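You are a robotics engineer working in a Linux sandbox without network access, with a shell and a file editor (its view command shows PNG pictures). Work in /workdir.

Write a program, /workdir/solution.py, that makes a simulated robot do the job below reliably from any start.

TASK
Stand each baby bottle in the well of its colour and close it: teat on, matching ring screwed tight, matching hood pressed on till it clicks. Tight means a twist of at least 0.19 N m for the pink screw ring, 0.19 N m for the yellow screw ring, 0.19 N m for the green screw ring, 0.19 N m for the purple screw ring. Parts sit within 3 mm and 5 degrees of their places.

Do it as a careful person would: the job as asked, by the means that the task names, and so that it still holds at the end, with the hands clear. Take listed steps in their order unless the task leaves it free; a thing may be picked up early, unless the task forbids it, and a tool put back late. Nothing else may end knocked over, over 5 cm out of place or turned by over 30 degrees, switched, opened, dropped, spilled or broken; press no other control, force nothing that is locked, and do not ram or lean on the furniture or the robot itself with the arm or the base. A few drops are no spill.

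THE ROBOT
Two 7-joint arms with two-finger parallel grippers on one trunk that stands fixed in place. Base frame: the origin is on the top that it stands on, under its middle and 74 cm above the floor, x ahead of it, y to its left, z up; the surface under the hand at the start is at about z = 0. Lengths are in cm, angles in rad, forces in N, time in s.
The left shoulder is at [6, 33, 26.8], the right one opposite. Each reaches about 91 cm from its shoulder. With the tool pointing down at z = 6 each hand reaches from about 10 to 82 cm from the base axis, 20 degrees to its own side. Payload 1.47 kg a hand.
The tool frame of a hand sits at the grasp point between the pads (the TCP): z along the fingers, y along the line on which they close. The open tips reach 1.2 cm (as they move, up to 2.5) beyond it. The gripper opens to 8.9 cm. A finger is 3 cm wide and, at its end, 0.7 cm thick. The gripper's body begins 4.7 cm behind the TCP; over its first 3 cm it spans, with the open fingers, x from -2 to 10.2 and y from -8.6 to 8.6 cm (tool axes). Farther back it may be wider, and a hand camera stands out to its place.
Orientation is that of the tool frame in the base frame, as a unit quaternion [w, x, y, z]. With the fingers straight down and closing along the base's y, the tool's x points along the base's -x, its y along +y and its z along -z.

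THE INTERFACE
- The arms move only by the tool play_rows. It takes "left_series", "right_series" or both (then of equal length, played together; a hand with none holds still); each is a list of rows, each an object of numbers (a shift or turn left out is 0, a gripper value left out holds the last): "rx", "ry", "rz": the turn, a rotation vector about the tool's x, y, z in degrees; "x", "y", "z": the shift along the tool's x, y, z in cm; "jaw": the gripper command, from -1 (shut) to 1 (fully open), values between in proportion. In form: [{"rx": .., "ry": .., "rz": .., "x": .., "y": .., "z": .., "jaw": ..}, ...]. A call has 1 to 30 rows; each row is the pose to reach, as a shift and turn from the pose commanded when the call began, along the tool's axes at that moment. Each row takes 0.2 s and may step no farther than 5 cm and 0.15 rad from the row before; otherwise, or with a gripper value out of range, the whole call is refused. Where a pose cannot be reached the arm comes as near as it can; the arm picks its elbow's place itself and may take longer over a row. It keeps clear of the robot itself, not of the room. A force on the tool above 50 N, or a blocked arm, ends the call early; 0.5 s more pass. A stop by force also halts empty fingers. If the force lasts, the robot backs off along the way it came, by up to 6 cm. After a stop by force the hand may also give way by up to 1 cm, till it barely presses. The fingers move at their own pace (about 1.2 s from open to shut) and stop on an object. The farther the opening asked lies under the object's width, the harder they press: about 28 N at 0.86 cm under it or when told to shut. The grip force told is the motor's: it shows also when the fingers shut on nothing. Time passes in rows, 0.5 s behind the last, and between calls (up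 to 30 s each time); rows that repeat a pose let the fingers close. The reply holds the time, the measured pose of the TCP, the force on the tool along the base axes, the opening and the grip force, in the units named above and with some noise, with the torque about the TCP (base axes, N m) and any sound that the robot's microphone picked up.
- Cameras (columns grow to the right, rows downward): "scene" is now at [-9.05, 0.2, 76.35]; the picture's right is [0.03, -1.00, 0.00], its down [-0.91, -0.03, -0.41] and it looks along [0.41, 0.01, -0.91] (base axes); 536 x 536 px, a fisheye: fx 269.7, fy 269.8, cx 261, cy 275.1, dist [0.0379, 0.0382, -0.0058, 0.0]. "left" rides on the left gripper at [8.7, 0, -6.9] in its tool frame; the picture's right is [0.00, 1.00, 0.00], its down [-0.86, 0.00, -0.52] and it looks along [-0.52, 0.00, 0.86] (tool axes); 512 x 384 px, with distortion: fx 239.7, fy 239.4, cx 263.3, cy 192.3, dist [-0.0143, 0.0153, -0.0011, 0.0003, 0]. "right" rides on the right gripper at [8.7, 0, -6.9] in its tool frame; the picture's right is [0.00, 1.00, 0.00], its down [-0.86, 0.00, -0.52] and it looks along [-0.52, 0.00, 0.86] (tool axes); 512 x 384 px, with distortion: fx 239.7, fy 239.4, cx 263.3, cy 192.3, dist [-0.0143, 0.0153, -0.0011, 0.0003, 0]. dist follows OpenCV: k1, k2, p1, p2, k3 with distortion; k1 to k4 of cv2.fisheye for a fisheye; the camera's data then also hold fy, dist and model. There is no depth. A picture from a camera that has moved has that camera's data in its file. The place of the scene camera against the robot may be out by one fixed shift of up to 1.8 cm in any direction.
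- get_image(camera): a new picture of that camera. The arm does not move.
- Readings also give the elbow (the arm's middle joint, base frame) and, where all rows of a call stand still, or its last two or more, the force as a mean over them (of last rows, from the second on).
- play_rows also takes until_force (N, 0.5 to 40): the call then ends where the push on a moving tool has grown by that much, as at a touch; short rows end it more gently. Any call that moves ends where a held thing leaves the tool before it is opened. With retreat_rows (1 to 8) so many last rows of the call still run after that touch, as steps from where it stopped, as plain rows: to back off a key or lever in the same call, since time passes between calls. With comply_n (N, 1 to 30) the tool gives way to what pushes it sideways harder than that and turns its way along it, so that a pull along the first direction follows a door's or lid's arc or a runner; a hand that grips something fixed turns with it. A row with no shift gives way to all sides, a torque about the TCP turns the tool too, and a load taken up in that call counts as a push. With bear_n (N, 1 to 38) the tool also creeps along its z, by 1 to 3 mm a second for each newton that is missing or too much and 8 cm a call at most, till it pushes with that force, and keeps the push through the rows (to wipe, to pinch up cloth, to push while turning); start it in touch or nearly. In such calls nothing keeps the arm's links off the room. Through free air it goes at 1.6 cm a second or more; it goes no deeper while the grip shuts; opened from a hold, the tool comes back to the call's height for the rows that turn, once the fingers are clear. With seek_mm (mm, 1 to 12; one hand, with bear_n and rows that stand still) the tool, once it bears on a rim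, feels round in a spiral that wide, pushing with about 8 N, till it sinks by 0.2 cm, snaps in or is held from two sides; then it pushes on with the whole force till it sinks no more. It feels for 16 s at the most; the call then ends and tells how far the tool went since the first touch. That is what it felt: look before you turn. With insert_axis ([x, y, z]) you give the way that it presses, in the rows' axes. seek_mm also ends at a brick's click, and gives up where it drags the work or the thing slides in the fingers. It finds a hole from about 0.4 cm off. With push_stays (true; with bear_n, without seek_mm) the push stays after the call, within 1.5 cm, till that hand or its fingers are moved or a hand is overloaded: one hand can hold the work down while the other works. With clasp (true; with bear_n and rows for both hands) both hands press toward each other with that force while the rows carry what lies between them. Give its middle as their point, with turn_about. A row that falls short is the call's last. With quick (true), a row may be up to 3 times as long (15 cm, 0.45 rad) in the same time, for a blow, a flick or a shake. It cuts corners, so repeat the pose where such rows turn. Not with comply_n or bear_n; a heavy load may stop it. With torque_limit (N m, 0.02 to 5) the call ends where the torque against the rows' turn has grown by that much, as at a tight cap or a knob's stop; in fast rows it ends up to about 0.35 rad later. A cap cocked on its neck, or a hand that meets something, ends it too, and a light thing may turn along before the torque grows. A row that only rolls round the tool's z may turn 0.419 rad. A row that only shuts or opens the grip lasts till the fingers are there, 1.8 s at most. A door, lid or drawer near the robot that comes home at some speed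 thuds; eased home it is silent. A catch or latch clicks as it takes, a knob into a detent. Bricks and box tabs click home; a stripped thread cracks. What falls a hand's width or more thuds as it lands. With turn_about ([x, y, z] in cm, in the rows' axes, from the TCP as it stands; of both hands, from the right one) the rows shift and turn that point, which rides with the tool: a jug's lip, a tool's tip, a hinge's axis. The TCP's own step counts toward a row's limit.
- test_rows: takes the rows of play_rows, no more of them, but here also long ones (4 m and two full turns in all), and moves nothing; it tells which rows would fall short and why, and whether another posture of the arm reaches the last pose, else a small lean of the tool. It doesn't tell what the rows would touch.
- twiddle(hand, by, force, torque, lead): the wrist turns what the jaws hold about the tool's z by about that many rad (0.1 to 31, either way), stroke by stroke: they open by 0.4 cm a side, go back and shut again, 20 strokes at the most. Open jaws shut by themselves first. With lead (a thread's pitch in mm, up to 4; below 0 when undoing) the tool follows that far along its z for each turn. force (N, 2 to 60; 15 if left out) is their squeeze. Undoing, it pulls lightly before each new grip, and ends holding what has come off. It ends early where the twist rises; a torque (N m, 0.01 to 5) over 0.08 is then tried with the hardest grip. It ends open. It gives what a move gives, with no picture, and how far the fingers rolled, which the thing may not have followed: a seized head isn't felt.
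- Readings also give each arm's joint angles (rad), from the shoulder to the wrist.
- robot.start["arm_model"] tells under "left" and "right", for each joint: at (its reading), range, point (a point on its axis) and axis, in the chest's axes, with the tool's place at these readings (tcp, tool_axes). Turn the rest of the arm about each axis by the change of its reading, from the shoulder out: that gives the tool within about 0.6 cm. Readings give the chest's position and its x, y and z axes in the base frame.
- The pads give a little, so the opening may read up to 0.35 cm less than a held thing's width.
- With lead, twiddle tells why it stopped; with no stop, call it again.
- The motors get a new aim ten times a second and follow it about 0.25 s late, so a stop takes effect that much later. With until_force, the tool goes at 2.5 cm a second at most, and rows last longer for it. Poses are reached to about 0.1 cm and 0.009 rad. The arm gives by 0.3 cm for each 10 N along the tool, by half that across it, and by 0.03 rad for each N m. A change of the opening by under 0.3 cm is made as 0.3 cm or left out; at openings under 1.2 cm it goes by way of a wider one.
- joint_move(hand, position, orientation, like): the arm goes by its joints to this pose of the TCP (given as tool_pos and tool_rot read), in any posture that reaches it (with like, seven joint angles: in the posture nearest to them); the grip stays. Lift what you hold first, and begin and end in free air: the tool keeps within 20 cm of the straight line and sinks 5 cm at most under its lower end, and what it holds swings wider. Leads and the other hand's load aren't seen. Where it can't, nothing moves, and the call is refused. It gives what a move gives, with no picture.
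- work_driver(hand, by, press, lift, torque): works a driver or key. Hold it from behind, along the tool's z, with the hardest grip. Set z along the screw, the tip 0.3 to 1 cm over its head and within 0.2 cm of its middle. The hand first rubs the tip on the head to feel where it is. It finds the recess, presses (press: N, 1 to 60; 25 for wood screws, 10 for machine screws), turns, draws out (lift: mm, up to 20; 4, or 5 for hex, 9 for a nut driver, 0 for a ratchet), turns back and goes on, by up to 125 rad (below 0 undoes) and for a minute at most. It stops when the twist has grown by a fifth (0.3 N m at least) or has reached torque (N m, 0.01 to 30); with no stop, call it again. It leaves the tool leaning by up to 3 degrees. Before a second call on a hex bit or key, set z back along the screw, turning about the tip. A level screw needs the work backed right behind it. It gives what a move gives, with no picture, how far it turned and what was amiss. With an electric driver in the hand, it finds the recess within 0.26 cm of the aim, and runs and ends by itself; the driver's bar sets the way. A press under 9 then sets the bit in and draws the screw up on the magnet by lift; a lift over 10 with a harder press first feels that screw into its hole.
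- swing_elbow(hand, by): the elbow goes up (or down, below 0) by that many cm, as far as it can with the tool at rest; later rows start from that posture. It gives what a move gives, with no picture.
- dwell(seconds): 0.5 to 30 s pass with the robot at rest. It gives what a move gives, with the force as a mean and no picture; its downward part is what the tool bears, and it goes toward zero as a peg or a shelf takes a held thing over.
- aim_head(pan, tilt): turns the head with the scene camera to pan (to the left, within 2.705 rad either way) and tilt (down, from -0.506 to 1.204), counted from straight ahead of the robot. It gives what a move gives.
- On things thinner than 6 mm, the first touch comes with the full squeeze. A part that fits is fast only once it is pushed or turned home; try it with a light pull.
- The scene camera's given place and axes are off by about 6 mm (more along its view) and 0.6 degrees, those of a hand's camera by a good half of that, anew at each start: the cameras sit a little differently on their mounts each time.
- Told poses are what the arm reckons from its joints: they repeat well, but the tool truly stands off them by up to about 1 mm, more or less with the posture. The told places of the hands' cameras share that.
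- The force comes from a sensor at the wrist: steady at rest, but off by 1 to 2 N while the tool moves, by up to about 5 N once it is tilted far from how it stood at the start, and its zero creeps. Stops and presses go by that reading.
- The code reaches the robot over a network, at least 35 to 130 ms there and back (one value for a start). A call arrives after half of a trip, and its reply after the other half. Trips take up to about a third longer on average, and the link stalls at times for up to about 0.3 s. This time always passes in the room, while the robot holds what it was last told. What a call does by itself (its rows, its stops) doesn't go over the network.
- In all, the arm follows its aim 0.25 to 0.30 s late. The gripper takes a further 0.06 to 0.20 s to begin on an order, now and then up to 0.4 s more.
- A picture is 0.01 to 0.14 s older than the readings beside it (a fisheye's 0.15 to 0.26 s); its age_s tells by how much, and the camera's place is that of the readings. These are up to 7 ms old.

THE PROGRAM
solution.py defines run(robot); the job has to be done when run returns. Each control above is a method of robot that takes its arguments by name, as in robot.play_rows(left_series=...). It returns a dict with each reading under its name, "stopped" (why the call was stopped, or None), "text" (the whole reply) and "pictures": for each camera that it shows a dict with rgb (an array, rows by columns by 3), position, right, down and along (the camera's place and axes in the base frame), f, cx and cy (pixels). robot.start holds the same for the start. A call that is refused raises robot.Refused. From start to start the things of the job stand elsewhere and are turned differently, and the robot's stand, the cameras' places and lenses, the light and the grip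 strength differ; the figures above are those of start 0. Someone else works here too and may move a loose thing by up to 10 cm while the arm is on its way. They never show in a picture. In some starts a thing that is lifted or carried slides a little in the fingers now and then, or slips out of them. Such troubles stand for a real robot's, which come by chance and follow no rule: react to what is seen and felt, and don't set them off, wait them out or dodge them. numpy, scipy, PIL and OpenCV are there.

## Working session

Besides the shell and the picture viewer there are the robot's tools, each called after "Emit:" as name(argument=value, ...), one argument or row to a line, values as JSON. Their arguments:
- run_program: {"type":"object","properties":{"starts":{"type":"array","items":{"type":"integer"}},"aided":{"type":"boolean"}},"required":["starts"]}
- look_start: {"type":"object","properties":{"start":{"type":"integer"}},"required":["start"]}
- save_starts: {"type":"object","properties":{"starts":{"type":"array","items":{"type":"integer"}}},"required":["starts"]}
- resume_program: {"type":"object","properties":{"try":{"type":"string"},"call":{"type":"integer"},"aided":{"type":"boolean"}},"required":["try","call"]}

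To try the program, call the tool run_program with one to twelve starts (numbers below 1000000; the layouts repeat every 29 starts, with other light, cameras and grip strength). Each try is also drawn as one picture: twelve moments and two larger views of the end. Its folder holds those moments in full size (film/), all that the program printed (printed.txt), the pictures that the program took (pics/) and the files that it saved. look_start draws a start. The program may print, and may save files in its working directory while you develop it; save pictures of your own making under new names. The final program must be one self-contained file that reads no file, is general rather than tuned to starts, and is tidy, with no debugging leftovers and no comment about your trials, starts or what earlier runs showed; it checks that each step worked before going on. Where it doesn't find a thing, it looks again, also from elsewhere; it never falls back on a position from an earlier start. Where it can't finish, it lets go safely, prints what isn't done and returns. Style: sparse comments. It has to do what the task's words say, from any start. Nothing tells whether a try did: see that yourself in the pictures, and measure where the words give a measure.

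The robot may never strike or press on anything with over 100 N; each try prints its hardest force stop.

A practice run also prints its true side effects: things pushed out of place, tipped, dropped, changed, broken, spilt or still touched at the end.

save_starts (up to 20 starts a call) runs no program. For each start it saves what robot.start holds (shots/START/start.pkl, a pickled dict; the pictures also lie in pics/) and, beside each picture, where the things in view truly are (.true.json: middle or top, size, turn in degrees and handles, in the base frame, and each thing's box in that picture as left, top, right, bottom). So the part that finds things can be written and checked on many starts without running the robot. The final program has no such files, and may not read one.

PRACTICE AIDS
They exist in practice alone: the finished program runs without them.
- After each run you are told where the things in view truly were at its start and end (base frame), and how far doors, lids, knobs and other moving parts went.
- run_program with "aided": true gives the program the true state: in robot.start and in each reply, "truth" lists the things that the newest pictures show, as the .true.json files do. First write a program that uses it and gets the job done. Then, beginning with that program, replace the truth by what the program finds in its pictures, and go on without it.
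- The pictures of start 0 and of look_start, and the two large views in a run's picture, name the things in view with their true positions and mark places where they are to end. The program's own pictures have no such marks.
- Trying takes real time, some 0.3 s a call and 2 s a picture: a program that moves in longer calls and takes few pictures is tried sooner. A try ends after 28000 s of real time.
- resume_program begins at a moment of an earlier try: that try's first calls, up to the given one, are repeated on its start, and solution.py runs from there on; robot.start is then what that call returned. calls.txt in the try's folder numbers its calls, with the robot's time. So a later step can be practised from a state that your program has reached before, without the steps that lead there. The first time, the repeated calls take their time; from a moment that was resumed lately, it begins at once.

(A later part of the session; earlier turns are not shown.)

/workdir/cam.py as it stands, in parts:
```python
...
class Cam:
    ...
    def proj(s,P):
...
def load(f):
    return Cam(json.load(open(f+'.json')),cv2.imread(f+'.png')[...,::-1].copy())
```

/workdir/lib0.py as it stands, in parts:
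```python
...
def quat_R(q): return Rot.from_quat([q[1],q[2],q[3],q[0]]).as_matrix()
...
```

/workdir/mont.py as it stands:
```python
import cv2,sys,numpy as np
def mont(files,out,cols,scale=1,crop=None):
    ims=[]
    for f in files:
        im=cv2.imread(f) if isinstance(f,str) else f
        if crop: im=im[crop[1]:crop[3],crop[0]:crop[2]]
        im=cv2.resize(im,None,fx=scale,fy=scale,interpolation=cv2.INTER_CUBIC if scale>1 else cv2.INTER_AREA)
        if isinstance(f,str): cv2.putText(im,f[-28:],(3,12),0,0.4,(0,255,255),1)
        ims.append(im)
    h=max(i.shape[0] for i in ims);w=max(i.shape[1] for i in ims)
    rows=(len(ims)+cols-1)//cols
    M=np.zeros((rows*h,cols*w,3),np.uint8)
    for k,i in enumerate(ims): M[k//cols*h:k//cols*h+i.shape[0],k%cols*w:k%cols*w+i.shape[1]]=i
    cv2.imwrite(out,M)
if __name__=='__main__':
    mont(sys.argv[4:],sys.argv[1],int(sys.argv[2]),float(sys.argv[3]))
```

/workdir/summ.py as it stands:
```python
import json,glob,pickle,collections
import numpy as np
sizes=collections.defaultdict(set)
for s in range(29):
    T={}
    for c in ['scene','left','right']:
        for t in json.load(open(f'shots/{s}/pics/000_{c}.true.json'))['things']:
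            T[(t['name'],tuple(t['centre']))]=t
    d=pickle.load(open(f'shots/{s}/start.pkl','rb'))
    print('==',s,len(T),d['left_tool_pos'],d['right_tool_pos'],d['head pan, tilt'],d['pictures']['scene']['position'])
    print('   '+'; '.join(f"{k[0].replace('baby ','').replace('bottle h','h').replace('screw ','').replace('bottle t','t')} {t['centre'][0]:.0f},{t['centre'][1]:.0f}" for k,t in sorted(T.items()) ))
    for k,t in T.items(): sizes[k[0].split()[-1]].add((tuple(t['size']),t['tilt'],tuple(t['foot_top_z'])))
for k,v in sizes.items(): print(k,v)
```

```bash
cd /workdir; python3 summ.py | head -80; ls runs; cat e5.py
```

```text
== 0 16 [36.39, 14.5, 32.15] [40.66, -22.1, 25.89] [0.03, 1.148] [-9.05  0.2  76.35]
   teat 8,19; teat 19,-21; teat 21,39; teat 33,-11; green bottle 10,-11; green hood 42,-48; green ring 34,2; pink bottle 53,-28; pink hood 33,15; pink ring 36,-20; purple bottle 42,19; purple hood 43,-3; purple ring 18,29; yellow bottle 33,26; yellow hood 42,7; yellow ring 30,-43
== 1 16 [42.18, 35.01, 29.77] [50.49, -0.78, 32.79] [0.314, 0.963] [-7.87  2.65 77.77]
   teat 10,16; teat 34,-42; teat 34,23; green bottle 17,1; green hood 47,-21; green ring 42,24; leaflet 59,9; pink bottle 11,-11; pink hood 41,10; pink ring 10,-20; purple bottle 33,34; purple hood 35,0; purple ring 25,45; yellow bottle 42,45; yellow hood 29,57; yellow ring 37,-13
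== 2 16 [37.32, 11.97, 32.8] [41.85, -19.81, 29.84] [0.103, 1.101] [-8.66  0.75 76.67]
   teat 18,-0; teat 40,17; teat 40,34; teat 47,-31; green bottle 42,-19; green hood 20,-45; green ring 4,20; pink bottle 36,-2; pink hood 18,8; pink ring 38,-52; purple bottle 39,7; purple hood 40,-11; purple ring 18,29; yellow bottle 50,41; yellow hood 32,39; yellow ring 16,-23
== 3 16 [46.14, 3.63, 25.49] [28.06, -66.36, 27.45] [0.077, 0.932] [-7.23  0.67 78.05]
   teat 8,-23; teat 30,29; teat 36,-37; teat 37,8; green bottle 36,-48; green hood 28,-36; green ring 38,0; pink bottle 34,-26; pink hood 7,20; pink ring 55,-28; purple bottle 46,-5; purple hood 39,-14; purple ring 22,32; yellow bottle 32,16; yellow hood 46,32; yellow ring 10,-14
== 4 16 [36.14, 53.01, 35.76] [38.82, 4.85, 32.53] [0.119, 1.134] [-8.96  0.84 76.44]
   teat 18,-3; teat 37,20; teat 43,60; teat 46,24; green bottle 35,-16; green hood 37,-30; green ring 33,55; leaflet 62,24; pink bottle 43,5; pink hood 19,44; pink ring 45,-13; purple bottle 37,41; purple hood 35,1; yellow bottle 18,20; yellow hood 45,51; yellow ring 12,-13
== 5 16 [37.61, 10.87, 31.92] [38.14, -26.31, 30.31] [0.131, 1.201] [-9.6   0.85 75.99]
   teat 25,-22; teat 29,-47; teat 32,20; teat 36,1; green bottle 56,-29; green hood 30,-36; green ring 9,-13; pink bottle 42,-11; pink hood 44,5; pink ring 42,-33; purple bottle 40,24; purple hood 34,-20; purple ring 18,36; yellow bottle 16,26; yellow hood 35,36; yellow ring 19,-35
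== 6 16 [41.51, 20.44, 25.05] [44.86, -11.6, 28.72] [0.293, 0.824] [-6.85  2.77 79.04]
   teat 8,22; teat 10,1; teat 20,-16; teat 40,15; green bottle 31,-10; green hood 12,-10; green ring 35,24; pink bottle 39,-26; pink hood 43,32; pink ring 28,-29; purple bottle 42,-4; purple hood 33,-2; purple ring 26,37; yellow bottle 42,48; yellow hood 29,52; yellow ring 44,-40
== 7 16 [33.54, 31.87, 34.89] [46.22, -1.66, 31.13] [0.243, 1.131] [-9.1   1.7  76.46]
   teat 11,23; teat 35,-19; teat 37,-9; teat 48,62; green bottle 24,-17; green hood 12,-23; green ring 38,34; leaflet 61,20; pink bottle 37,26; pink hood 32,47; pink ring 44,-22; purple bottle 33,6; purple hood 44,4; yellow bottle 12,56; yellow hood 46,50; yellow ring 21,-7
== 8 16 [38.77, 5.6, 33.25] [37.62, -26.88, 29.76] [-0.234, 0.951] [-7.59 -2.01 77.88]
   teat 22,-41; teat 32,19; teat 33,-7; teat 38,6; green bottle 32,-31; green hood 49,-36; green ring 10,8; pink bottle 31,-46; pink hood 42,-12; pink ring 40,-44; purple bottle 40,14; purple hood 43,-3; purple ring 14,25; yellow bottle 30,11; yellow hood 36,29; yellow ring 49,-54
== 9 16 [51.7, -1.53, 25.78] [48.06, -40.39, 31.87] [0.035, 1.201] [-9.55  0.23 76.  ]
   teat 16,-4; teat 34,-54; teat 35,-0; teat 43,-20; green bottle 29,-37; green hood 6,-21; green ring 33,-10; leaflet 60,-4; pink bottle 43,-28; pink hood 37,16; pink ring 20,-40; purple bottle 45,-6; purple hood 42,-44; purple ring 29,31; yellow bottle 8,8; yellow hood 42,29
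== 10 16 [37.67, 10.65, 33.42] [54.93, -32.99, 17.85] [-0.401, 1.201] [-10.06  -2.52  76.  ]
   teat 19,23; teat 28,-24; teat 34,3; teat 46,-17; green bottle 18,-34; green hood 11,-16; green ring 43,8; leaflet 61,-5; pink bottle 37,-17; pink hood 15,7; pink ring 49,-32; purple bottle 42,-8; purple ring 24,31; yellow bottle 44,17; yellow hood 45,27; yellow ring 40,-27
== 11 16 [39.82, 52.72, 32.01] [46.09, 3.65, 24.8] [0.386, 1.038] [-8.65  2.99 77.16]
   teat 29,70; teat 34,44; teat 34,28; teat 44,16; green bottle 37,-2; green hood 24,1; green ring 48,63; leaflet 59,35; pink bottle 13,7; pink hood 43,35; pink ring 40,-11; purple bottle 38,51; purple hood 47,9; purple ring 28,58; yellow hood 6,50; yellow ring 25,-15
== 12 16 [37.4, 11.65, 34.29] [37.87, -26.57, 29.37] [-0.389, 0.993] [-8.31 -3.15 77.53]
   teat 14,15; teat 20,-39; teat 25,43; teat 52,-35; green bottle 33,-34; green hood 43,-46; green ring 34,7; pink bottle 44,-10; pink hood 38,16; pink ring 28,-25; purple bottle 42,4; purple hood 42,-23; purple ring 16,24; yellow bottle 48,29; yellow hood 35,28; yellow ring 34,-2
== 13 16 [37.54, 27.13, 29.48] [45.67, -7.49, 27.12] [-0.239, 1.201] [-9.73 -1.52 75.99]
   teat 31,33; teat 32,-8; teat 39,-12; teat 40,41; green bottle 30,-17; green hood 44,-24; green ring 42,-1; pink bottle 38,12; pink hood 7,22; pink ring 43,-42; purple bottle 32,26; purple hood 18,-15; purple ring 20,44; yellow bottle 42,30; yellow hood 51,45; yellow ring 23,-27
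== 14 16 [38.42, 7.72, 34.84] [43.79, -26.17, 25.63] [0.068, 1.201] [-9.56  0.44 75.99]
   teat 6,-18; teat 8,-10; teat 34,-31; teat 40,41; green bottle 18,-6; green hood 24,-39; green ring 33,3; pink bottle 46,-13; pink hood 35,13; pink ring 44,-34; purple bottle 35,-9; purple hood 35,-21; purple ring 30,41; yellow bottle 20,36; yellow hood 38,29; yellow ring 34,-43
== 15 16 [37.01, 52.28, 31.74] [38.91, 4.19, 30.07] [0.466, 1.182] [-10.07   2.98  76.12]
   teat 16,29; teat 44,36; teat 44,53; teat 44,-10; green bottle 10,11; green hood 36,18; green ring 16,20; leaflet 62,40; pink bottle 29,-10; pink ring 39,28; purple bottle 29,57; purple hood 42,6; purple ring 36,46; yellow bottle 13,66; yellow hood 46,71; yellow ring 17,0
== 16 15 [39.57, 50.39, 27.59] [45.44, 8.44, 27.16] [0.183, 1.201] [-9.65  1.19 76.  ]
   teat 26,-13; teat 42,17; teat 44,35; teat 46,-6; green bottle 42,6; green hood 26,-30; green ring 35,46; leaflet 60,24; pink bottle 18,10; pink hood 35,25; pink ring 36,-9; purple bottle 41,55; purple hood 12,-10; yellow bottle 16,25; yellow ring 38,-20
== 17 16 [45.41, -9.04, 25.03] [40.68, -46.37, 29.08] [0.037, 1.026] [-7.97  0.29 77.25]
   teat 10,-9; teat 27,-34; teat 29,20; teat 39,-13; green hood 20,-38; green ring 12,3; leaflet 59,-10; pink bottle 40,-61; pink hood 37,5; pink ring 40,-36; purple bottle 18,-14; purple hood 39,-24; purple ring 18,19; yellow bottle 45,18; yellow hood 42,33; yellow ring 39,-50
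== 18 15 [35.35, 53.29, 35.64] [45.44, 8.82, 29.91] [0.363, 1.073] [-8.87  2.71 76.88]
   teat 16,7; teat 32,-3; teat 45,31; teat 46,17; green bottle 27,-12; green hood 39,-20; green ring 35,16; leaflet 62,13; pink bottle 45,-6; pink hood 33,39; pink ring 44,7; purple bottle 42,47; purple hood 36,27; yellow hood 31,51; yellow ring 17,-20
== 19 16 [46.25, 1.1, 30.82] [54.98, -32.99, 30.9] [-0.644, 1.201] [-10.84  -3.88  75.99]
   teat 42,-11; teat 43,-3; teat 45,18; teat 46,-56; green bottle 27,-41; green hood 34,-29; green ring 44,-31; pink bottle 43,-44; pink hood 10,3; pink ring 31,-60; purple bottle 6,23; purple hood 34,-9; purple ring 31,25; yellow bottle 42,9; yellow hood 22,16; yellow ring 8,-22
== 20 14 [37.7, 42.34, 29.18] [39.01, 3.01, 31.64] [0.101, 1.002] [-7.81  0.83 77.45]
   teat 15,-16; teat 15,20; teat 32,-1; green bottle 40,4; green hood 41,-26; green ring 34,28; leaflet 63,14; pink bottle 35,15; pink ring 33,-13; purple bottle 42,45; purple hood 43,27; yellow bottle 29,42; yellow hood 44,59; yellow ring 29,-27
== 21 15 [41.07, 49.16, 28.34] [38.72, 5.85, 33.15] [0.091, 1.037] [-8.09  0.71 77.17]
   teat 34,56; teat 34,19; teat 40,-7; teat 44,12; green bottle 43,1; green hood 32,-21; green ring 49,50; leaflet 61,16; pink bottle 43,21; pink hood 35,45; pink ring 45,-15; purple bottle 40,33; purple hood 10,-8; yellow bottle 18,15; yellow ring 25,-11
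== 22 16 [44.67, 11.97, 26.94] [40.01, -23.17, 27.69] [0.246, 0.998] [-7.98  2.01 77.49]
   teat 12,-17; teat 13,4; teat 34,19; teat 35,-8; green bottle 33,-39; green hood 50,-25; green ring 33,7; pink bottle 47,-40; pink hood 44,-6; pink ring 29,-25; purple bottle 16,24; purple hood 38,-16; purple ring 44,9; yellow bottle 29,41; yellow hood 40,41; yellow ring 16,-5
== 23 16 [45.49, 24.64, 26.47] [44.59, -12.43, 27.75] [-0.386, 1.091] [-9.08 -2.81 76.75]
   teat 43,4; teat 46,-3; teat 47,-17; green bottle 34,-22; green hood 35,-31; green ring 22,38; leaflet 63,-0; pink bottle 44,-30; pink hood 34,-4; pink ring 42,-45; purple bottle 44,25; purple hood 33,-12; purple ring 44,41; yellow bottle 34,15; yellow hood 30,25; yellow ring 12,-24
== 24 16 [44.15, 13.95, 25.7] [40.58, -22.18, 27.67] [0.009, 1.079] [-8.420e+00  6.000e-02  7.685e+01]
   teat 10,8; teat 35,-24; teat 35,13; teat 48,-32; green bottle 26,-34; green hood 33,-48; green ring 35,2; leaflet 60,-1; pink bottle 18,-19; pink hood 47,32; purple bottle 43,17; purple hood 41,-12; purple ring 17,30; yellow bottle 24,41; yellow hood 38,30; yellow ring 38,-33
== 25 16 [36.65, 52.54, 35.74] [38.65, 6.2, 32.81] [0.044, 1.112] [-8.73  0.33 76.6 ]
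   teat 14,17; teat 21,-6; teat 24,-13; teat 48,43; green bottle 33,-8; green hood 35,3; green ring 36,26; leaflet 60,15; pink bottle 38,14; pink hood 35,36; pink ring 26,-25; purple bottle 32,46; purple hood 13,-10; purple ring 45,57; yellow bottle 28,56; yellow ring 42,-16
== 26 16 [39.44, 24.18, 28.57] [43.28, -16.44, 29.57] [-0.209, 0.956] [-7.59 -1.78 77.83]
   teat 3,-21; teat 5,-13; teat 18,-42; teat 22,35; green bottle 31,-2; green hood 39,-44; green ring 10,11; pink bottle 40,-28; pink hood 28,10; pink ring 32,-24; purple bottle 31,37; purple hood 40,7; purple ring 26,26; yellow bottle 46,32; yellow hood 35,23; yellow ring 29,-34
== 27 15 [40.68, 30.03, 30.1] [38.19, -8.59, 29.34] [-0.368, 1.114] [-9.22 -2.61 76.59]
   teat 34,-0; teat 35,8; teat 37,22; teat 44,-24; green bottle 47,-40; green ring 43,8; leaflet 60,5; pink bottle 18,5; pink hood 14,20; pink ring 27,-29; purple bottle 37,30; purple hood 36,-11; yellow bottle 49,41; yellow hood 37,44; yellow ring 16,-25
== 28 16 [38.42, 7.83, 34.09] [43.6, -43.16, 28.97] [-0.668, 1.201] [-10.93  -3.99  75.99]
   teat 8,13; teat 40,9; teat 43,16; teat 50,-46; green bottle 41,-34; green hood 31,-45; green ring 12,-18; leaflet 60,-20; pink bottle 42,-15; pink hood 33,3; pink ring 35,-64; purple bottle 42,-0; purple hood 32,-36; purple ring 8,23; yellow bottle 31,11; yellow hood 38,29
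bottle {((5.4, 5.4, 11.6), 0, (0.0, 11.6))}
teat {((4.2, 4.2, 4.3), 0, (0.0, 4.3))}
ring {((5.6, 5.6, 1.8), 0, (0.0, 1.9))}
hood {((5.6, 5.6, 4.5), 0, (0.0, 4.5))}
leaflet {((42.0, 19.3, 26.5), 0, (0.0, 26.5))}
002_start1
004_start0
005_start0
006_start0
007_start0
008_start0
009_start0
010_start0
011_start0
012_start0
013_start0
014_start0
015_start0
016_start0
def run(robot):
    b=B(robot); L='left';H='right'
    b.move(L,[36,14.5,34]); go(b,L,[30,50,30],down(0))
    for h,sg in ((H,-1),(L,1)):
        for hd in (-65,-5,55):
            a=np.radians(hd*sg); R=down(hd*sg,-31); c=np.array([6+36*np.cos(a),33*sg+36*np.sin(a),48]); p=c-R@[8.7,0,-6.9]
            go(b,h,p,R); b.move(h,hold=1); b.img(h)
    b.img('scene')
    R=down(-90,59); p=np.array([40,-4,30.])
    b.jm(H,p,R,like=[0.04,-.45,0,2.38,1.07,1.36,1.28])
    for (x,y,z,w,zz) in ((32.6,26.2,10,0,31),(34.3,2.3,3.0,0,27.5),(42.4,6.7,5,5.2,28),(33,-10.7,4.3,2,28)):
        if y<5: b.jm(H,[40,-40,32],down(0))
        go(b,L,[x,y,22],down(0)); b.move(L,[x,y,z],jaw=J(7.5),hold=2); b.img(L); b.move(L,jaw=J(w),hold=6); sh(b,L,'grip'); b.move(L,[x,y,22]);
        b.move(L,[40,3,zz],down(90),hold=2); b.jm(H,p,R,like=[0.04,-.45,0,2.38,1.07,1.36,1.28]); b.img(H); sh(b,L,'held'); tw(b,[40,3]); b.img(L)
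        b.move(L,[40,3,zz+5]); b.img(H); b.move(L,[40,3,zz])
        b.jm(H,[40,-40,32],down(0))
        b.move(L,[x,y,22],down(0)); b.move(L,[x,y,z+.1],hold=2); b.move(L,jaw=J(7.5),hold=4); b.move(L,[x,y,22])
```

```bash
cd /workdir; P=runs/016_start0/pics; ls $P; python3 mont.py v/m1.png 3 1 $P/006_right.png $P/009_right.png $P/013_right.png $P/016_left.png $P/020_left.png $P/024_left.png; python3 mont.py v/m2.png 4 0.9 $P/030_left.png $P/052_left.png $P/073_left.png $P/095_left.png $P/037_left.png $P/059_left.png $P/080_left.png $P/102_left.png
```

```text
000_left.json
000_left.png
000_right.json
000_right.png
000_scene.json
000_scene.png
006_right.json
006_right.png
009_right.json
009_right.png
013_right.json
013_right.png
016_left.json
016_left.png
020_left.json
020_left.png
024_left.json
024_left.png
025_scene.json
025_scene.png
030_left.json
030_left.png
036_right.json
036_right.png
037_left.json
037_left.png
039_right.json
039_right.png
052_left.json
052_left.png
058_right.json
058_right.png
059_left.json
059_left.png
061_right.json
061_right.png
073_left.json
073_left.png
079_right.json
079_right.png
080_left.json
080_left.png
082_right.json
082_right.png
095_left.json
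095_left.png
101_right.json
101_right.png
102_left.json
102_left.png
104_right.json
104_right.png
```

View /workdir/v/m1.png

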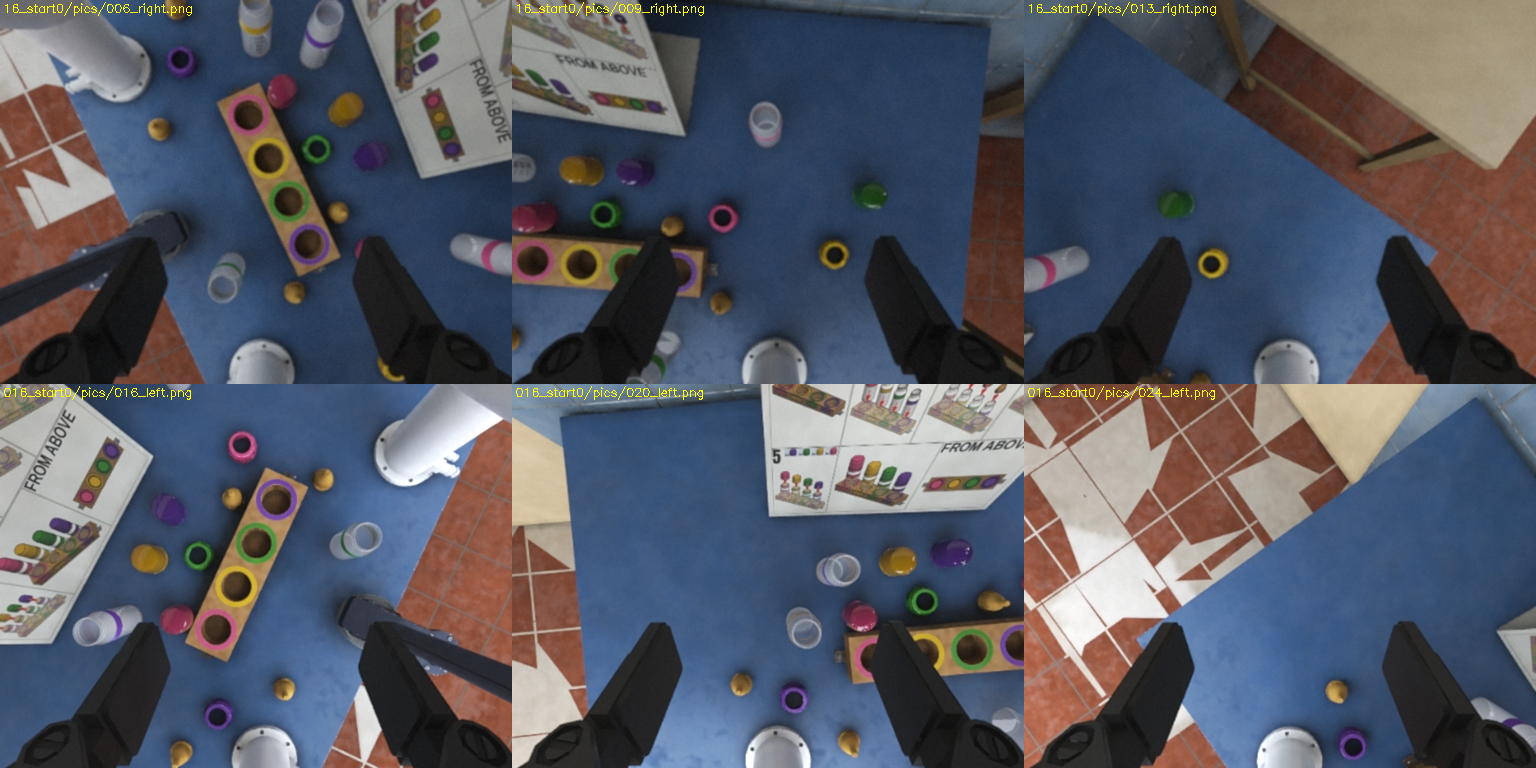

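View /workdir/v/m2.png

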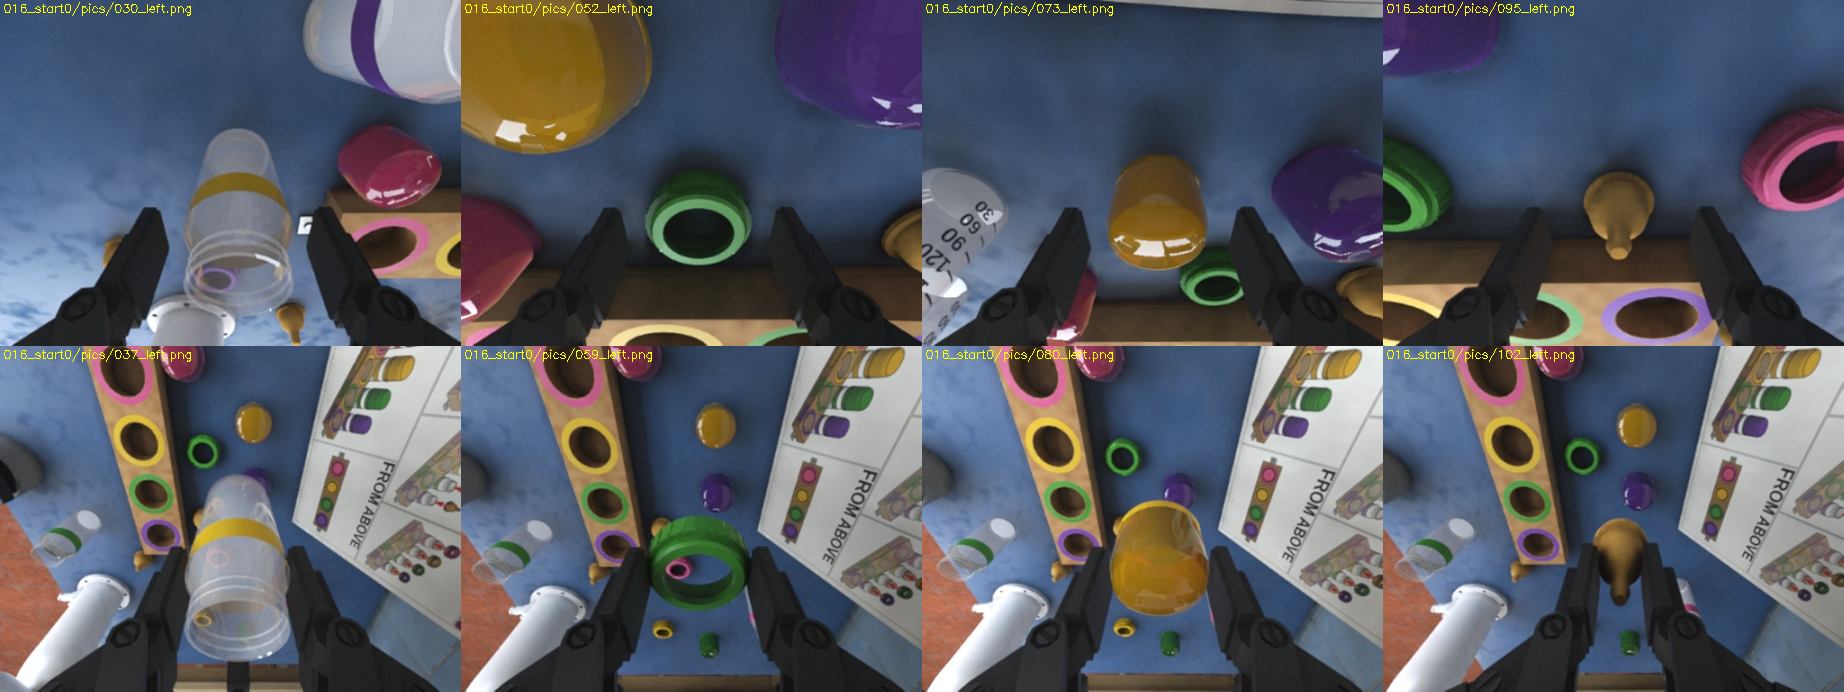

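```bash
cd /workdir; python3 mont.py v/m1.png 5 0.72 $(for s in 1 2 3 4 5 6 7 9 10 11 12 13 15 17 19 20 22 24 26 28; do echo shots/$s/pics/000_right.png; done); cat shots/3/pics/000_right.json; head -c 900 shots/3/pics/000_right.true.json
```

```text
{"position": [19.36, -66.43, 34.36], "right": [0.001, 1.0, 0.0024], "down": [0.8569, -0.0021, 0.5154], "along": [0.5154, 0.0016, -0.8569], "f": 239.7, "cx": 263.3, "cy": 192.3, "fy": 239.4, "dist": [-0.0143, 0.0153, -0.0011, 0.0003, 0], "model": "radial", "age_s": 0.032}{"time_s": 0.0, "things": [{"name": "pink baby bottle", "centre": [33.8, -26.0, 5.8], "size": [5.4, 5.4, 11.6], "yaw": -39.0, "tilt": 0, "foot_top_z": [0.0, 11.6], "box": [512, 145, 529, 180]}, {"name": "bottle teat", "centre": [29.8, 28.8, 2.2], "size": [4.2, 4.2, 4.3], "yaw": -146.0, "tilt": 0, "foot_top_z": [0.0, 4.3]}, {"name": "yellow baby bottle", "centre": [32.2, 16.5, 5.8], "size": [5.4, 5.4, 11.6], "yaw": -81.0, "tilt": 0, "foot_top_z": [0.0, 11.6]}, {"name": "bottle teat", "centre": [8.5, -22.8, 2.2], "size": [4.2, 4.2, 4.3], "yaw": 177.0, "tilt": 0, "foot_top_z": [0.0, 4.3]}, {"name": "green baby bottle", "centre": [35.9, -48.3, 5.8], "size": [5.4, 5.4, 11.6], "yaw": -153.0, "tilt": 0, "foot_top_z": [0.0, 11.6], "box": [362, 155, 440, 228]}, {"name": "bottle teat", "centre": [36.4, -36.8, 2.2], "size": [4.2, 4.2, 4.3], "yaw": -138.0, "tilt": 0, "foot_top_z": [0.0, 4.3], "box":
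```

View /workdir/v/m1.png

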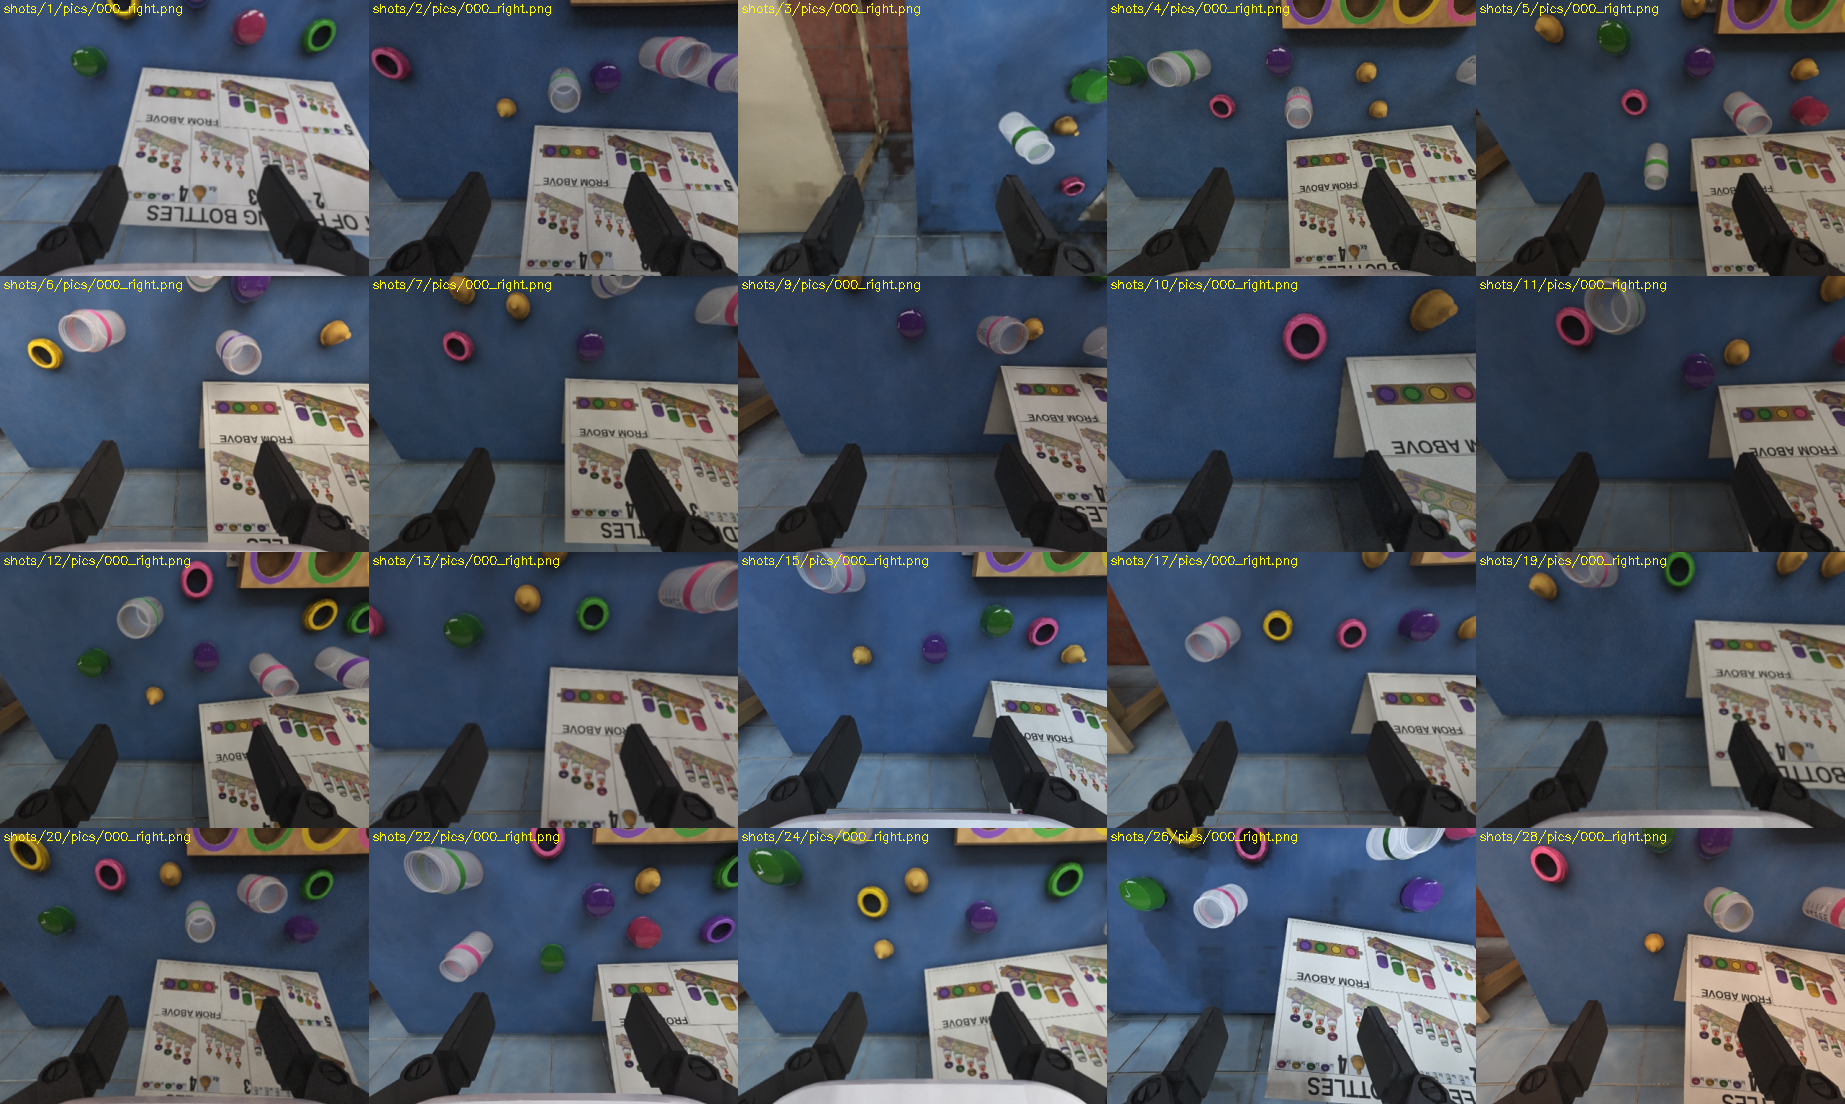

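```bash
cd /workdir; cat > t5.py <<'E'
import pickle,numpy as np
from lib0 import *
np.set_printoptions(precision=2,suppress=True,linewidth=200)
A=[];Bs=[]
for s in range(29):
    d=pickle.load(open(f'shots/{s}/start.pkl','rb'))
    for h in('left','right'):
        c=d['pictures'][h];R=quat_R(d[h+'_tool_rot']);p=np.array(d[h+'_tool_pos'])
        A.append(np.r_[R.T@(c['position']-p),R.T@c['along'],R.T@c['right'],c['f'],c['cx'],c['cy'],c['dist'][:2],c['rgb'].shape[:2]])
    m=d['arm_model']; Bs.append(np.r_[d['chest position'],m['left']['point'][0],m['right']['point'][0],np.ravel(d['chest axes'])[:3]])
A=np.array(A);print(A.min(0));print(A.max(0));print(A[[0,1,48,49]]);Bs=np.array(Bs);print(Bs.min(0),Bs.max(0))
print(d['arm_model']['left'])
E
python3 t5.py; cat runs/016_start0/calls.txt | head -12; tail -25 runs/016_start0/printed.txt | cut -c1-250
```

```text
[  8.58  -0.09  -6.93  -0.52  -0.     0.85  -0.     1.    -0.   239.7  263.3  192.3   -0.01   0.02 384.   512.  ]
[  8.76   0.07  -6.8   -0.52   0.     0.86   0.     1.     0.   239.7  263.3  192.3   -0.01   0.02 384.   512.  ]
[[  8.74  -0.03  -6.83  -0.52  -0.     0.85   0.     1.     0.   239.7  263.3  192.3   -0.01   0.02 384.   512.  ]
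 [  8.69  -0.02  -6.9   -0.52  -0.     0.86  -0.     1.     0.   239.7  263.3  192.3   -0.01   0.02 384.   512.  ]
 [  8.65   0.    -6.87  -0.52   0.     0.86   0.     1.     0.   239.7  263.3  192.3   -0.01   0.02 384.   512.  ]
 [  8.65   0.03  -6.9   -0.52   0.     0.86   0.     1.     0.   239.7  263.3  192.3   -0.01   0.02 384.   512.  ]]
[ -0.03  -0.02  26.78   6.    33.     0.     6.   -33.     0.     1.    -0.     0.  ] [  0.03   0.02  26.81   6.    33.     0.     6.   -33.     0.     1.     0.     0.  ]
{'at': [0.81699, -0.23457, -0.13631, 1.96175, -0.03281, 1.4111, -2.45184], 'range': [[-3.05433, 3.05433], [-2.02458, 2.05949], [-3.05433, 3.05433], [-0.05236, 3.15905], [-3.05433, 3.05433], [-1.65806, 3.10669], [-3.05433, 3.05433]], 'point': [[6.0, 33.0, 0.0], [6.0, 33.0, 0.0], [1.34, 37.97, 28.5], [5.32, 34.77, 29.71], [32.52, 12.67, 31.96], [32.52, 12.67, 31.96], [38.4, 7.83, 22.27]], 'axis': [[0.0, 0.0, -1.0], [0.7291, 0.6844, 0.0], [0.1591, -0.1695, -0.9726], [0.6319, 0.7744, -0.0316], [-0.7619, 0.6281, 0.1578], [0.6362, 0.7715, 0.0008], [-0.0015, 0.0001, 1.0]], 'slides': [False, False, False, False, False, False, False], 'tcp': [38.42, 7.83, 7.29], 'tool_axes': [[-1.0, -0.0002, -0.0015], [-0.0002, 1.0, -0.0001], [0.0015, -0.0001, -1.0]]}
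1 0.8 s play_rows
2 3.7 s joint_move
3 7.3 s joint_move
4 8.3 s play_rows
5 8.5 s get_image
6 10.5 s joint_move
7 11.5 s play_rows
8 11.6 s get_image
9 13.7 s joint_move
10 14.7 s play_rows
11 14.8 s get_image
12 17.6 s joint_move
   like [-0.62 -0.64 -0.    2.4  -0.    1.38 -0.62] [-0.599, -0.644, -0.014, 2.403, -0.007, 1.379, -0.606]
   like [ 1.14 -0.98  0.    2.56 -0.    1.02  0.  ] [1.131, -0.984, 0.002, 2.566, 0.002, 1.018, -0.002]
   like [ 0.09 -0.98  0.    2.56 -0.    1.02  0.  ] [0.087, -0.979, -0.002, 2.559, 0.002, 1.025, 0.0]
   like [-0.96 -0.98  0.    2.56 -0.    1.02  0.  ] [-0.962, -0.981, -0.002, 2.564, 0.003, 1.018, -0.003]
   like [ 1.13 -0.98  0.    2.56 -0.    1.02  0.  ] [1.133, -0.981, 0.003, 2.56, 0.0, 1.023, 0.005]
   like [ 0.09 -0.98 -0.    2.56  0.    1.02 -0.  ] [0.089, -0.983, -0.003, 2.564, 0.0, 1.019, -0.003]
   like [-0.96 -0.98 -0.    2.56  0.    1.02 -0.  ] [-0.962, -0.983, -0.002, 2.564, 0.003, 1.016, -0.005]
   like [ 0.25 -0.7   0.    2.66  0.    1.18  0.25] [0.237, -0.7, 0.012, 2.663, 0.007, 1.176, 0.246]
grip t 34.1 p [32.6, 26.22, 10.04] yaw 0.1 F [0.0, 0.0, 0.8] T [0.01, 0.01, 0.0] w 5.25 25.5 q7 0.241 []
held t 39.8 p [40.03, 3.01, 31.04] yaw 90.2 F [0.3, 0.2, -0.5] T [-0.03, 0.04, -0.01] w 5.25 25.5 q7 2.238 []
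       [('bottle', [40.0, 2.9, 26.8], 62.0, 0)]
   like [ 0.83 -0.16 -0.    2.24  0.    1.06  0.83] [0.784, -0.164, 0.038, 2.244, 0.007, 1.061, 0.82]
grip t 61.1 p [34.31, 2.32, 2.97] yaw 0.0 F [0.2, -0.2, 0.3] T [0.02, 0.01, 0.0] w 5.56 27.2 q7 0.846 []
held t 68.5 p [40.02, 3.03, 27.49] yaw 89.7 F [0.2, -0.2, -0.2] T [0.04, 0.03, 0.0] w 5.56 27.6 q7 2.278 []
       [('ring', [40.0, 2.9, 25.5], 0.0, 0)]
   like [ 0.63 -0.06  0.    2.13  0.    1.07  0.63] [0.644, -0.054, -0.019, 2.128, 0.002, 1.07, 0.625]
grip t 87.7 p [42.41, 6.68, 5.02] yaw 0.0 F [0.4, 0.6, 0.4] T [-0.06, 0.07, 0.0] w 5.28 2.7 q7 0.627 []
held t 95.1 p [40.04, 3.05, 28.03] yaw 89.8 F [0.6, -0.1, 0.1] T [0.01, 0.09, -0.01] w 5.28 2.8 q7 2.278 []
       [('hood', [40.0, 2.9, 25.3], 15.0, 0)]
   like [1.02 0.15 0.   1.88 0.   1.11 1.02] [0.993, 0.15, 0.023, 1.883, -0.003, 1.107, 1.018]
grip t 117.2 p [32.96, -10.65, 4.31] yaw -0.1 F [0.5, 0.1, 0.3] T [-0.01, 0.06, -0.01] w 2.44 9.8 q7 1.033 []
held t 124.6 p [40.0, 2.99, 28.0] yaw 89.8 F [0.3, -0.2, 0.0] T [0.03, 0.03, -0.01] w 2.44 10.2 q7 2.297 []
       [('teat', [40.0, 2.9, 25.9], 39.0, 0)]
```

```bash
cd /workdir; cat > t6.py <<'E'
import pickle,numpy as np,cv2,json
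from cam import *
np.set_printoptions(precision=2,suppress=True,linewidth=200)
def hsv(c): return cv2.cvtColor(np.float32(c).reshape(1,1,3)/255,cv2.COLOR_RGB2HSV)[0,0]
for s in range(0,29):
  out=''
  for h in('left','right'):
    c=load(f'shots/{s}/pics/000_{h}'); im=c.rgb; H=cv2.cvtColor(np.float32(im)/255,cv2.COLOR_RGB2HSV)
    t=(H[...,0]>195)&(H[...,0]<240)&(H[...,1]>.25); t[250:]=0
    w=(H[...,1]<.25)&(H[...,2]>np.percentile(H[...,2],92)); w[340:]=0
    tm=np.median(im[t],0); wm=np.median(im[w],0)
    out+=f' | {h[0]} tab {tm} {(tm/tm[1])[[0,2]]} H{hsv(tm)[0]:.0f} hs {np.percentile(H[...,0][t],[5,95]).round()} wh {(wm/wm[1])[[0,2]]}'
  print(s,out)
E
python3 t6.py
```

```text
0  | l tab [ 60.  85. 122.] [0.71 1.44] H216 hs [215. 218.] wh [0.99 0.99] | r tab [47. 68. 97.] [0.69 1.43] H215 hs [214. 219.] wh [0.99 0.99]
1  | l tab [ 61.  85. 127.] [0.72 1.49] H218 hs [216. 221.] wh [1.02 1.01] | r tab [ 54.  76. 111.] [0.71 1.46] H217 hs [216. 219.] wh [1.01 1.  ]
2  | l tab [51. 69. 97.] [0.74 1.41] H217 hs [215. 218.] wh [1.02 0.97] | r tab [42. 59. 85.] [0.71 1.44] H216 hs [214. 221.] wh [1.01 0.98]
3  | l tab [ 47.  69. 102.] [0.68 1.48] H216 hs [213. 218.] wh [0.96 1.01] | r tab [ 57.  83. 119.] [0.69 1.43] H215 hs [214. 216.] wh [1.05 0.86]
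4  | l tab [42. 56. 77.] [0.75 1.38] H216 hs [213. 217.] wh [1.04 0.95] | r tab [49. 67. 88.] [0.73 1.31] H212 hs [210. 216.] wh [1.02 0.92]
5  | l tab [58. 75. 96.] [0.77 1.28] H213 hs [211. 216.] wh [1.05 0.91] | r tab [45. 59. 76.] [0.76 1.29] H213 hs [211. 216.] wh [1.07 0.89]
6  | l tab [58. 76. 99.] [0.76 1.3 ] H214 hs [213. 217.] wh [1.03 0.93] | r tab [ 67.  88. 115.] [0.76 1.31] H214 hs [212. 218.] wh [1.05 0.93]
7  | l tab [45. 62. 86.] [0.73 1.39] H215 hs [212. 217.] wh [1.01 0.96] | r tab [44. 59. 80.] [0.75 1.36] H215 hs [212. 217.] wh [1.04 0.92]
8  | l tab [ 48.  73. 112.] [0.66 1.53] H217 hs [215. 218.] wh [0.94 1.03] | r tab [ 58.  80. 115.] [0.72 1.44] H217 hs [215. 219.] wh [1.01 0.98]
9  | l tab [37. 52. 76.] [0.71 1.46] H217 hs [213. 220.] wh [0.99 0.99] | r tab [43. 59. 83.] [0.73 1.41] H216 hs [214. 219.] wh [1.05 0.95]
10  | l tab [ 51.  71. 101.] [0.72 1.42] H216 hs [214. 218.] wh [1.   0.97] | r tab [46. 66. 95.] [0.7  1.44] H216 hs [213. 219.] wh [0.98 0.98]
11  | l tab [43. 56. 73.] [0.77 1.3 ] H214 hs [213. 219.] wh [1.08 0.91] | r tab [38. 51. 68.] [0.75 1.33] H214 hs [213. 218.] wh [1.05 0.92]
12  | l tab [44. 61. 83.] [0.72 1.36] H214 hs [212. 218.] wh [1.01 0.95] | r tab [48. 65. 86.] [0.74 1.32] H213 hs [212. 217.] wh [1.04 0.93]
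13  | l tab [53. 71. 97.] [0.75 1.37] H215 hs [213. 219.] wh [1.03 0.95] | r tab [45. 61. 85.] [0.74 1.39] H216 hs [215. 219.] wh [1.02 0.96]
14  | l tab [ 60.  79. 107.] [0.76 1.35] H216 hs [214. 219.] wh [1.05 0.94] | r tab [45. 65. 94.] [0.69 1.45] H216 hs [213. 218.] wh [0.98 0.98]
15  | l tab [ 68.  97. 139.] [0.7  1.43] H215 hs [214. 218.] wh [1.   0.99] | r tab [ 53.  81. 124.] [0.65 1.53] H216 hs [215. 218.] wh [0.95 1.03]
16  | l tab [ 54.  77. 107.] [0.7  1.39] H214 hs [211. 216.] wh [1.   0.94] | r tab [48. 67. 95.] [0.72 1.42] H216 hs [214. 218.] wh [1.02 0.97]
17  | l tab [ 51.  75. 107.] [0.68 1.43] H214 hs [213. 217.] wh [0.97 0.99] | r tab [ 52.  73. 103.] [0.71 1.41] H215 hs [214. 217.] wh [1.01 0.97]
18  | l tab [ 63.  88. 122.] [0.72 1.39] H215 hs [212. 217.] wh [1.04 0.95] | r tab [ 60.  86. 120.] [0.7 1.4] H214 hs [212. 216.] wh [0.97 0.97]
19  | l tab [51. 66. 90.] [0.77 1.36] H217 hs [215. 219.] wh [1.05 0.95] | r tab [45. 61. 84.] [0.74 1.38] H215 hs [212. 218.] wh [1.02 0.94]
20  | l tab [ 55.  74. 100.] [0.74 1.35] H215 hs [212. 218.] wh [1.03 0.95] | r tab [46. 61. 84.] [0.75 1.38] H216 hs [212. 219.] wh [1.03 0.94]
21  | l tab [49. 69. 99.] [0.71 1.43] H216 hs [214. 219.] wh [1.02 0.96] | r tab [49. 66. 92.] [0.74 1.39] H216 hs [214. 218.] wh [1.04 0.95]
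22  | l tab [ 53.  74. 106.] [0.72 1.43] H216 hs [215. 218.] wh [0.99 0.99] | r tab [ 55.  75. 106.] [0.73 1.41] H216 hs [214. 219.] wh [1.01 0.98]
23  | l tab [ 59.  76. 104.] [0.78 1.37] H217 hs [214. 219.] wh [1.04 0.94] | r tab [56. 72. 98.] [0.78 1.36] H217 hs [214. 219.] wh [1.04 0.95]
24  | l tab [ 62.  89. 126.] [0.7  1.42] H215 hs [214. 217.] wh [0.99 1.  ] | r tab [ 61.  85. 120.] [0.72 1.41] H216 hs [213. 216.] wh [1.   0.97]
25  | l tab [52. 70. 98.] [0.74 1.4 ] H217 hs [214. 218.] wh [1.04 0.95] | r tab [46. 65. 92.] [0.71 1.42] H215 hs [213. 218.] wh [0.99 0.98]
26  | l tab [ 52.  77. 111.] [0.68 1.44] H215 hs [213. 217.] wh [0.97 1.  ] | r tab [ 53.  79. 118.] [0.67 1.49] H216 hs [215. 218.] wh [0.95 1.03]
27  | l tab [46. 62. 81.] [0.74 1.31] H213 hs [211. 215.] wh [1.04 0.91] | r tab [47. 63. 82.] [0.75 1.3 ] H213 hs [209. 218.] wh [1.03 0.91]
28  | l tab [ 60.  76. 101.] [0.79 1.33] H217 hs [213. 219.] wh [1.06 0.93] | r tab [ 67.  80. 102.] [0.84 1.27] H218 hs [214. 221.] wh [1.14 0.88]
```

```bash
cd /workdir; python3 - <<'E'
from cam import *
P='runs/016_start0/pics/'
ims=[]
for n,box in(('006_right',(0,170,230,384)),('016_left',(300,160,512,374)),('006_right',(0,0,230,214)),):
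    c=load(P+n); im=cv2.resize(c.rgb[box[1]:box[3],box[0]:box[2],::-1],None,fx=3,fy=3,interpolation=cv2.INTER_CUBIC)
    im=np.clip((im/255.)**.6*255,0,255).astype(np.uint8)
    def dr(P,col):
        uv=((c.proj(P)-box[:2])*3+1).astype(np.int32); cv2.polylines(im,[uv],False,col,1)
    t=np.linspace(0,6.3,40)
    for x,y in((0,0),(6,33)):
        dr(np.array([[x,y,0],[x,y,10],[x,y,20],[x,y,30]]),(0,0,255))
        for z in (0,10,20,30): dr(np.c_[x+5*np.cos(t),y+5*np.sin(t),z+0*t],(0,255,0))
    ims.append(im[:640,:630])
cv2.imwrite('v/m1.png',np.hstack(ims))
E
```

```text
(no output)
```

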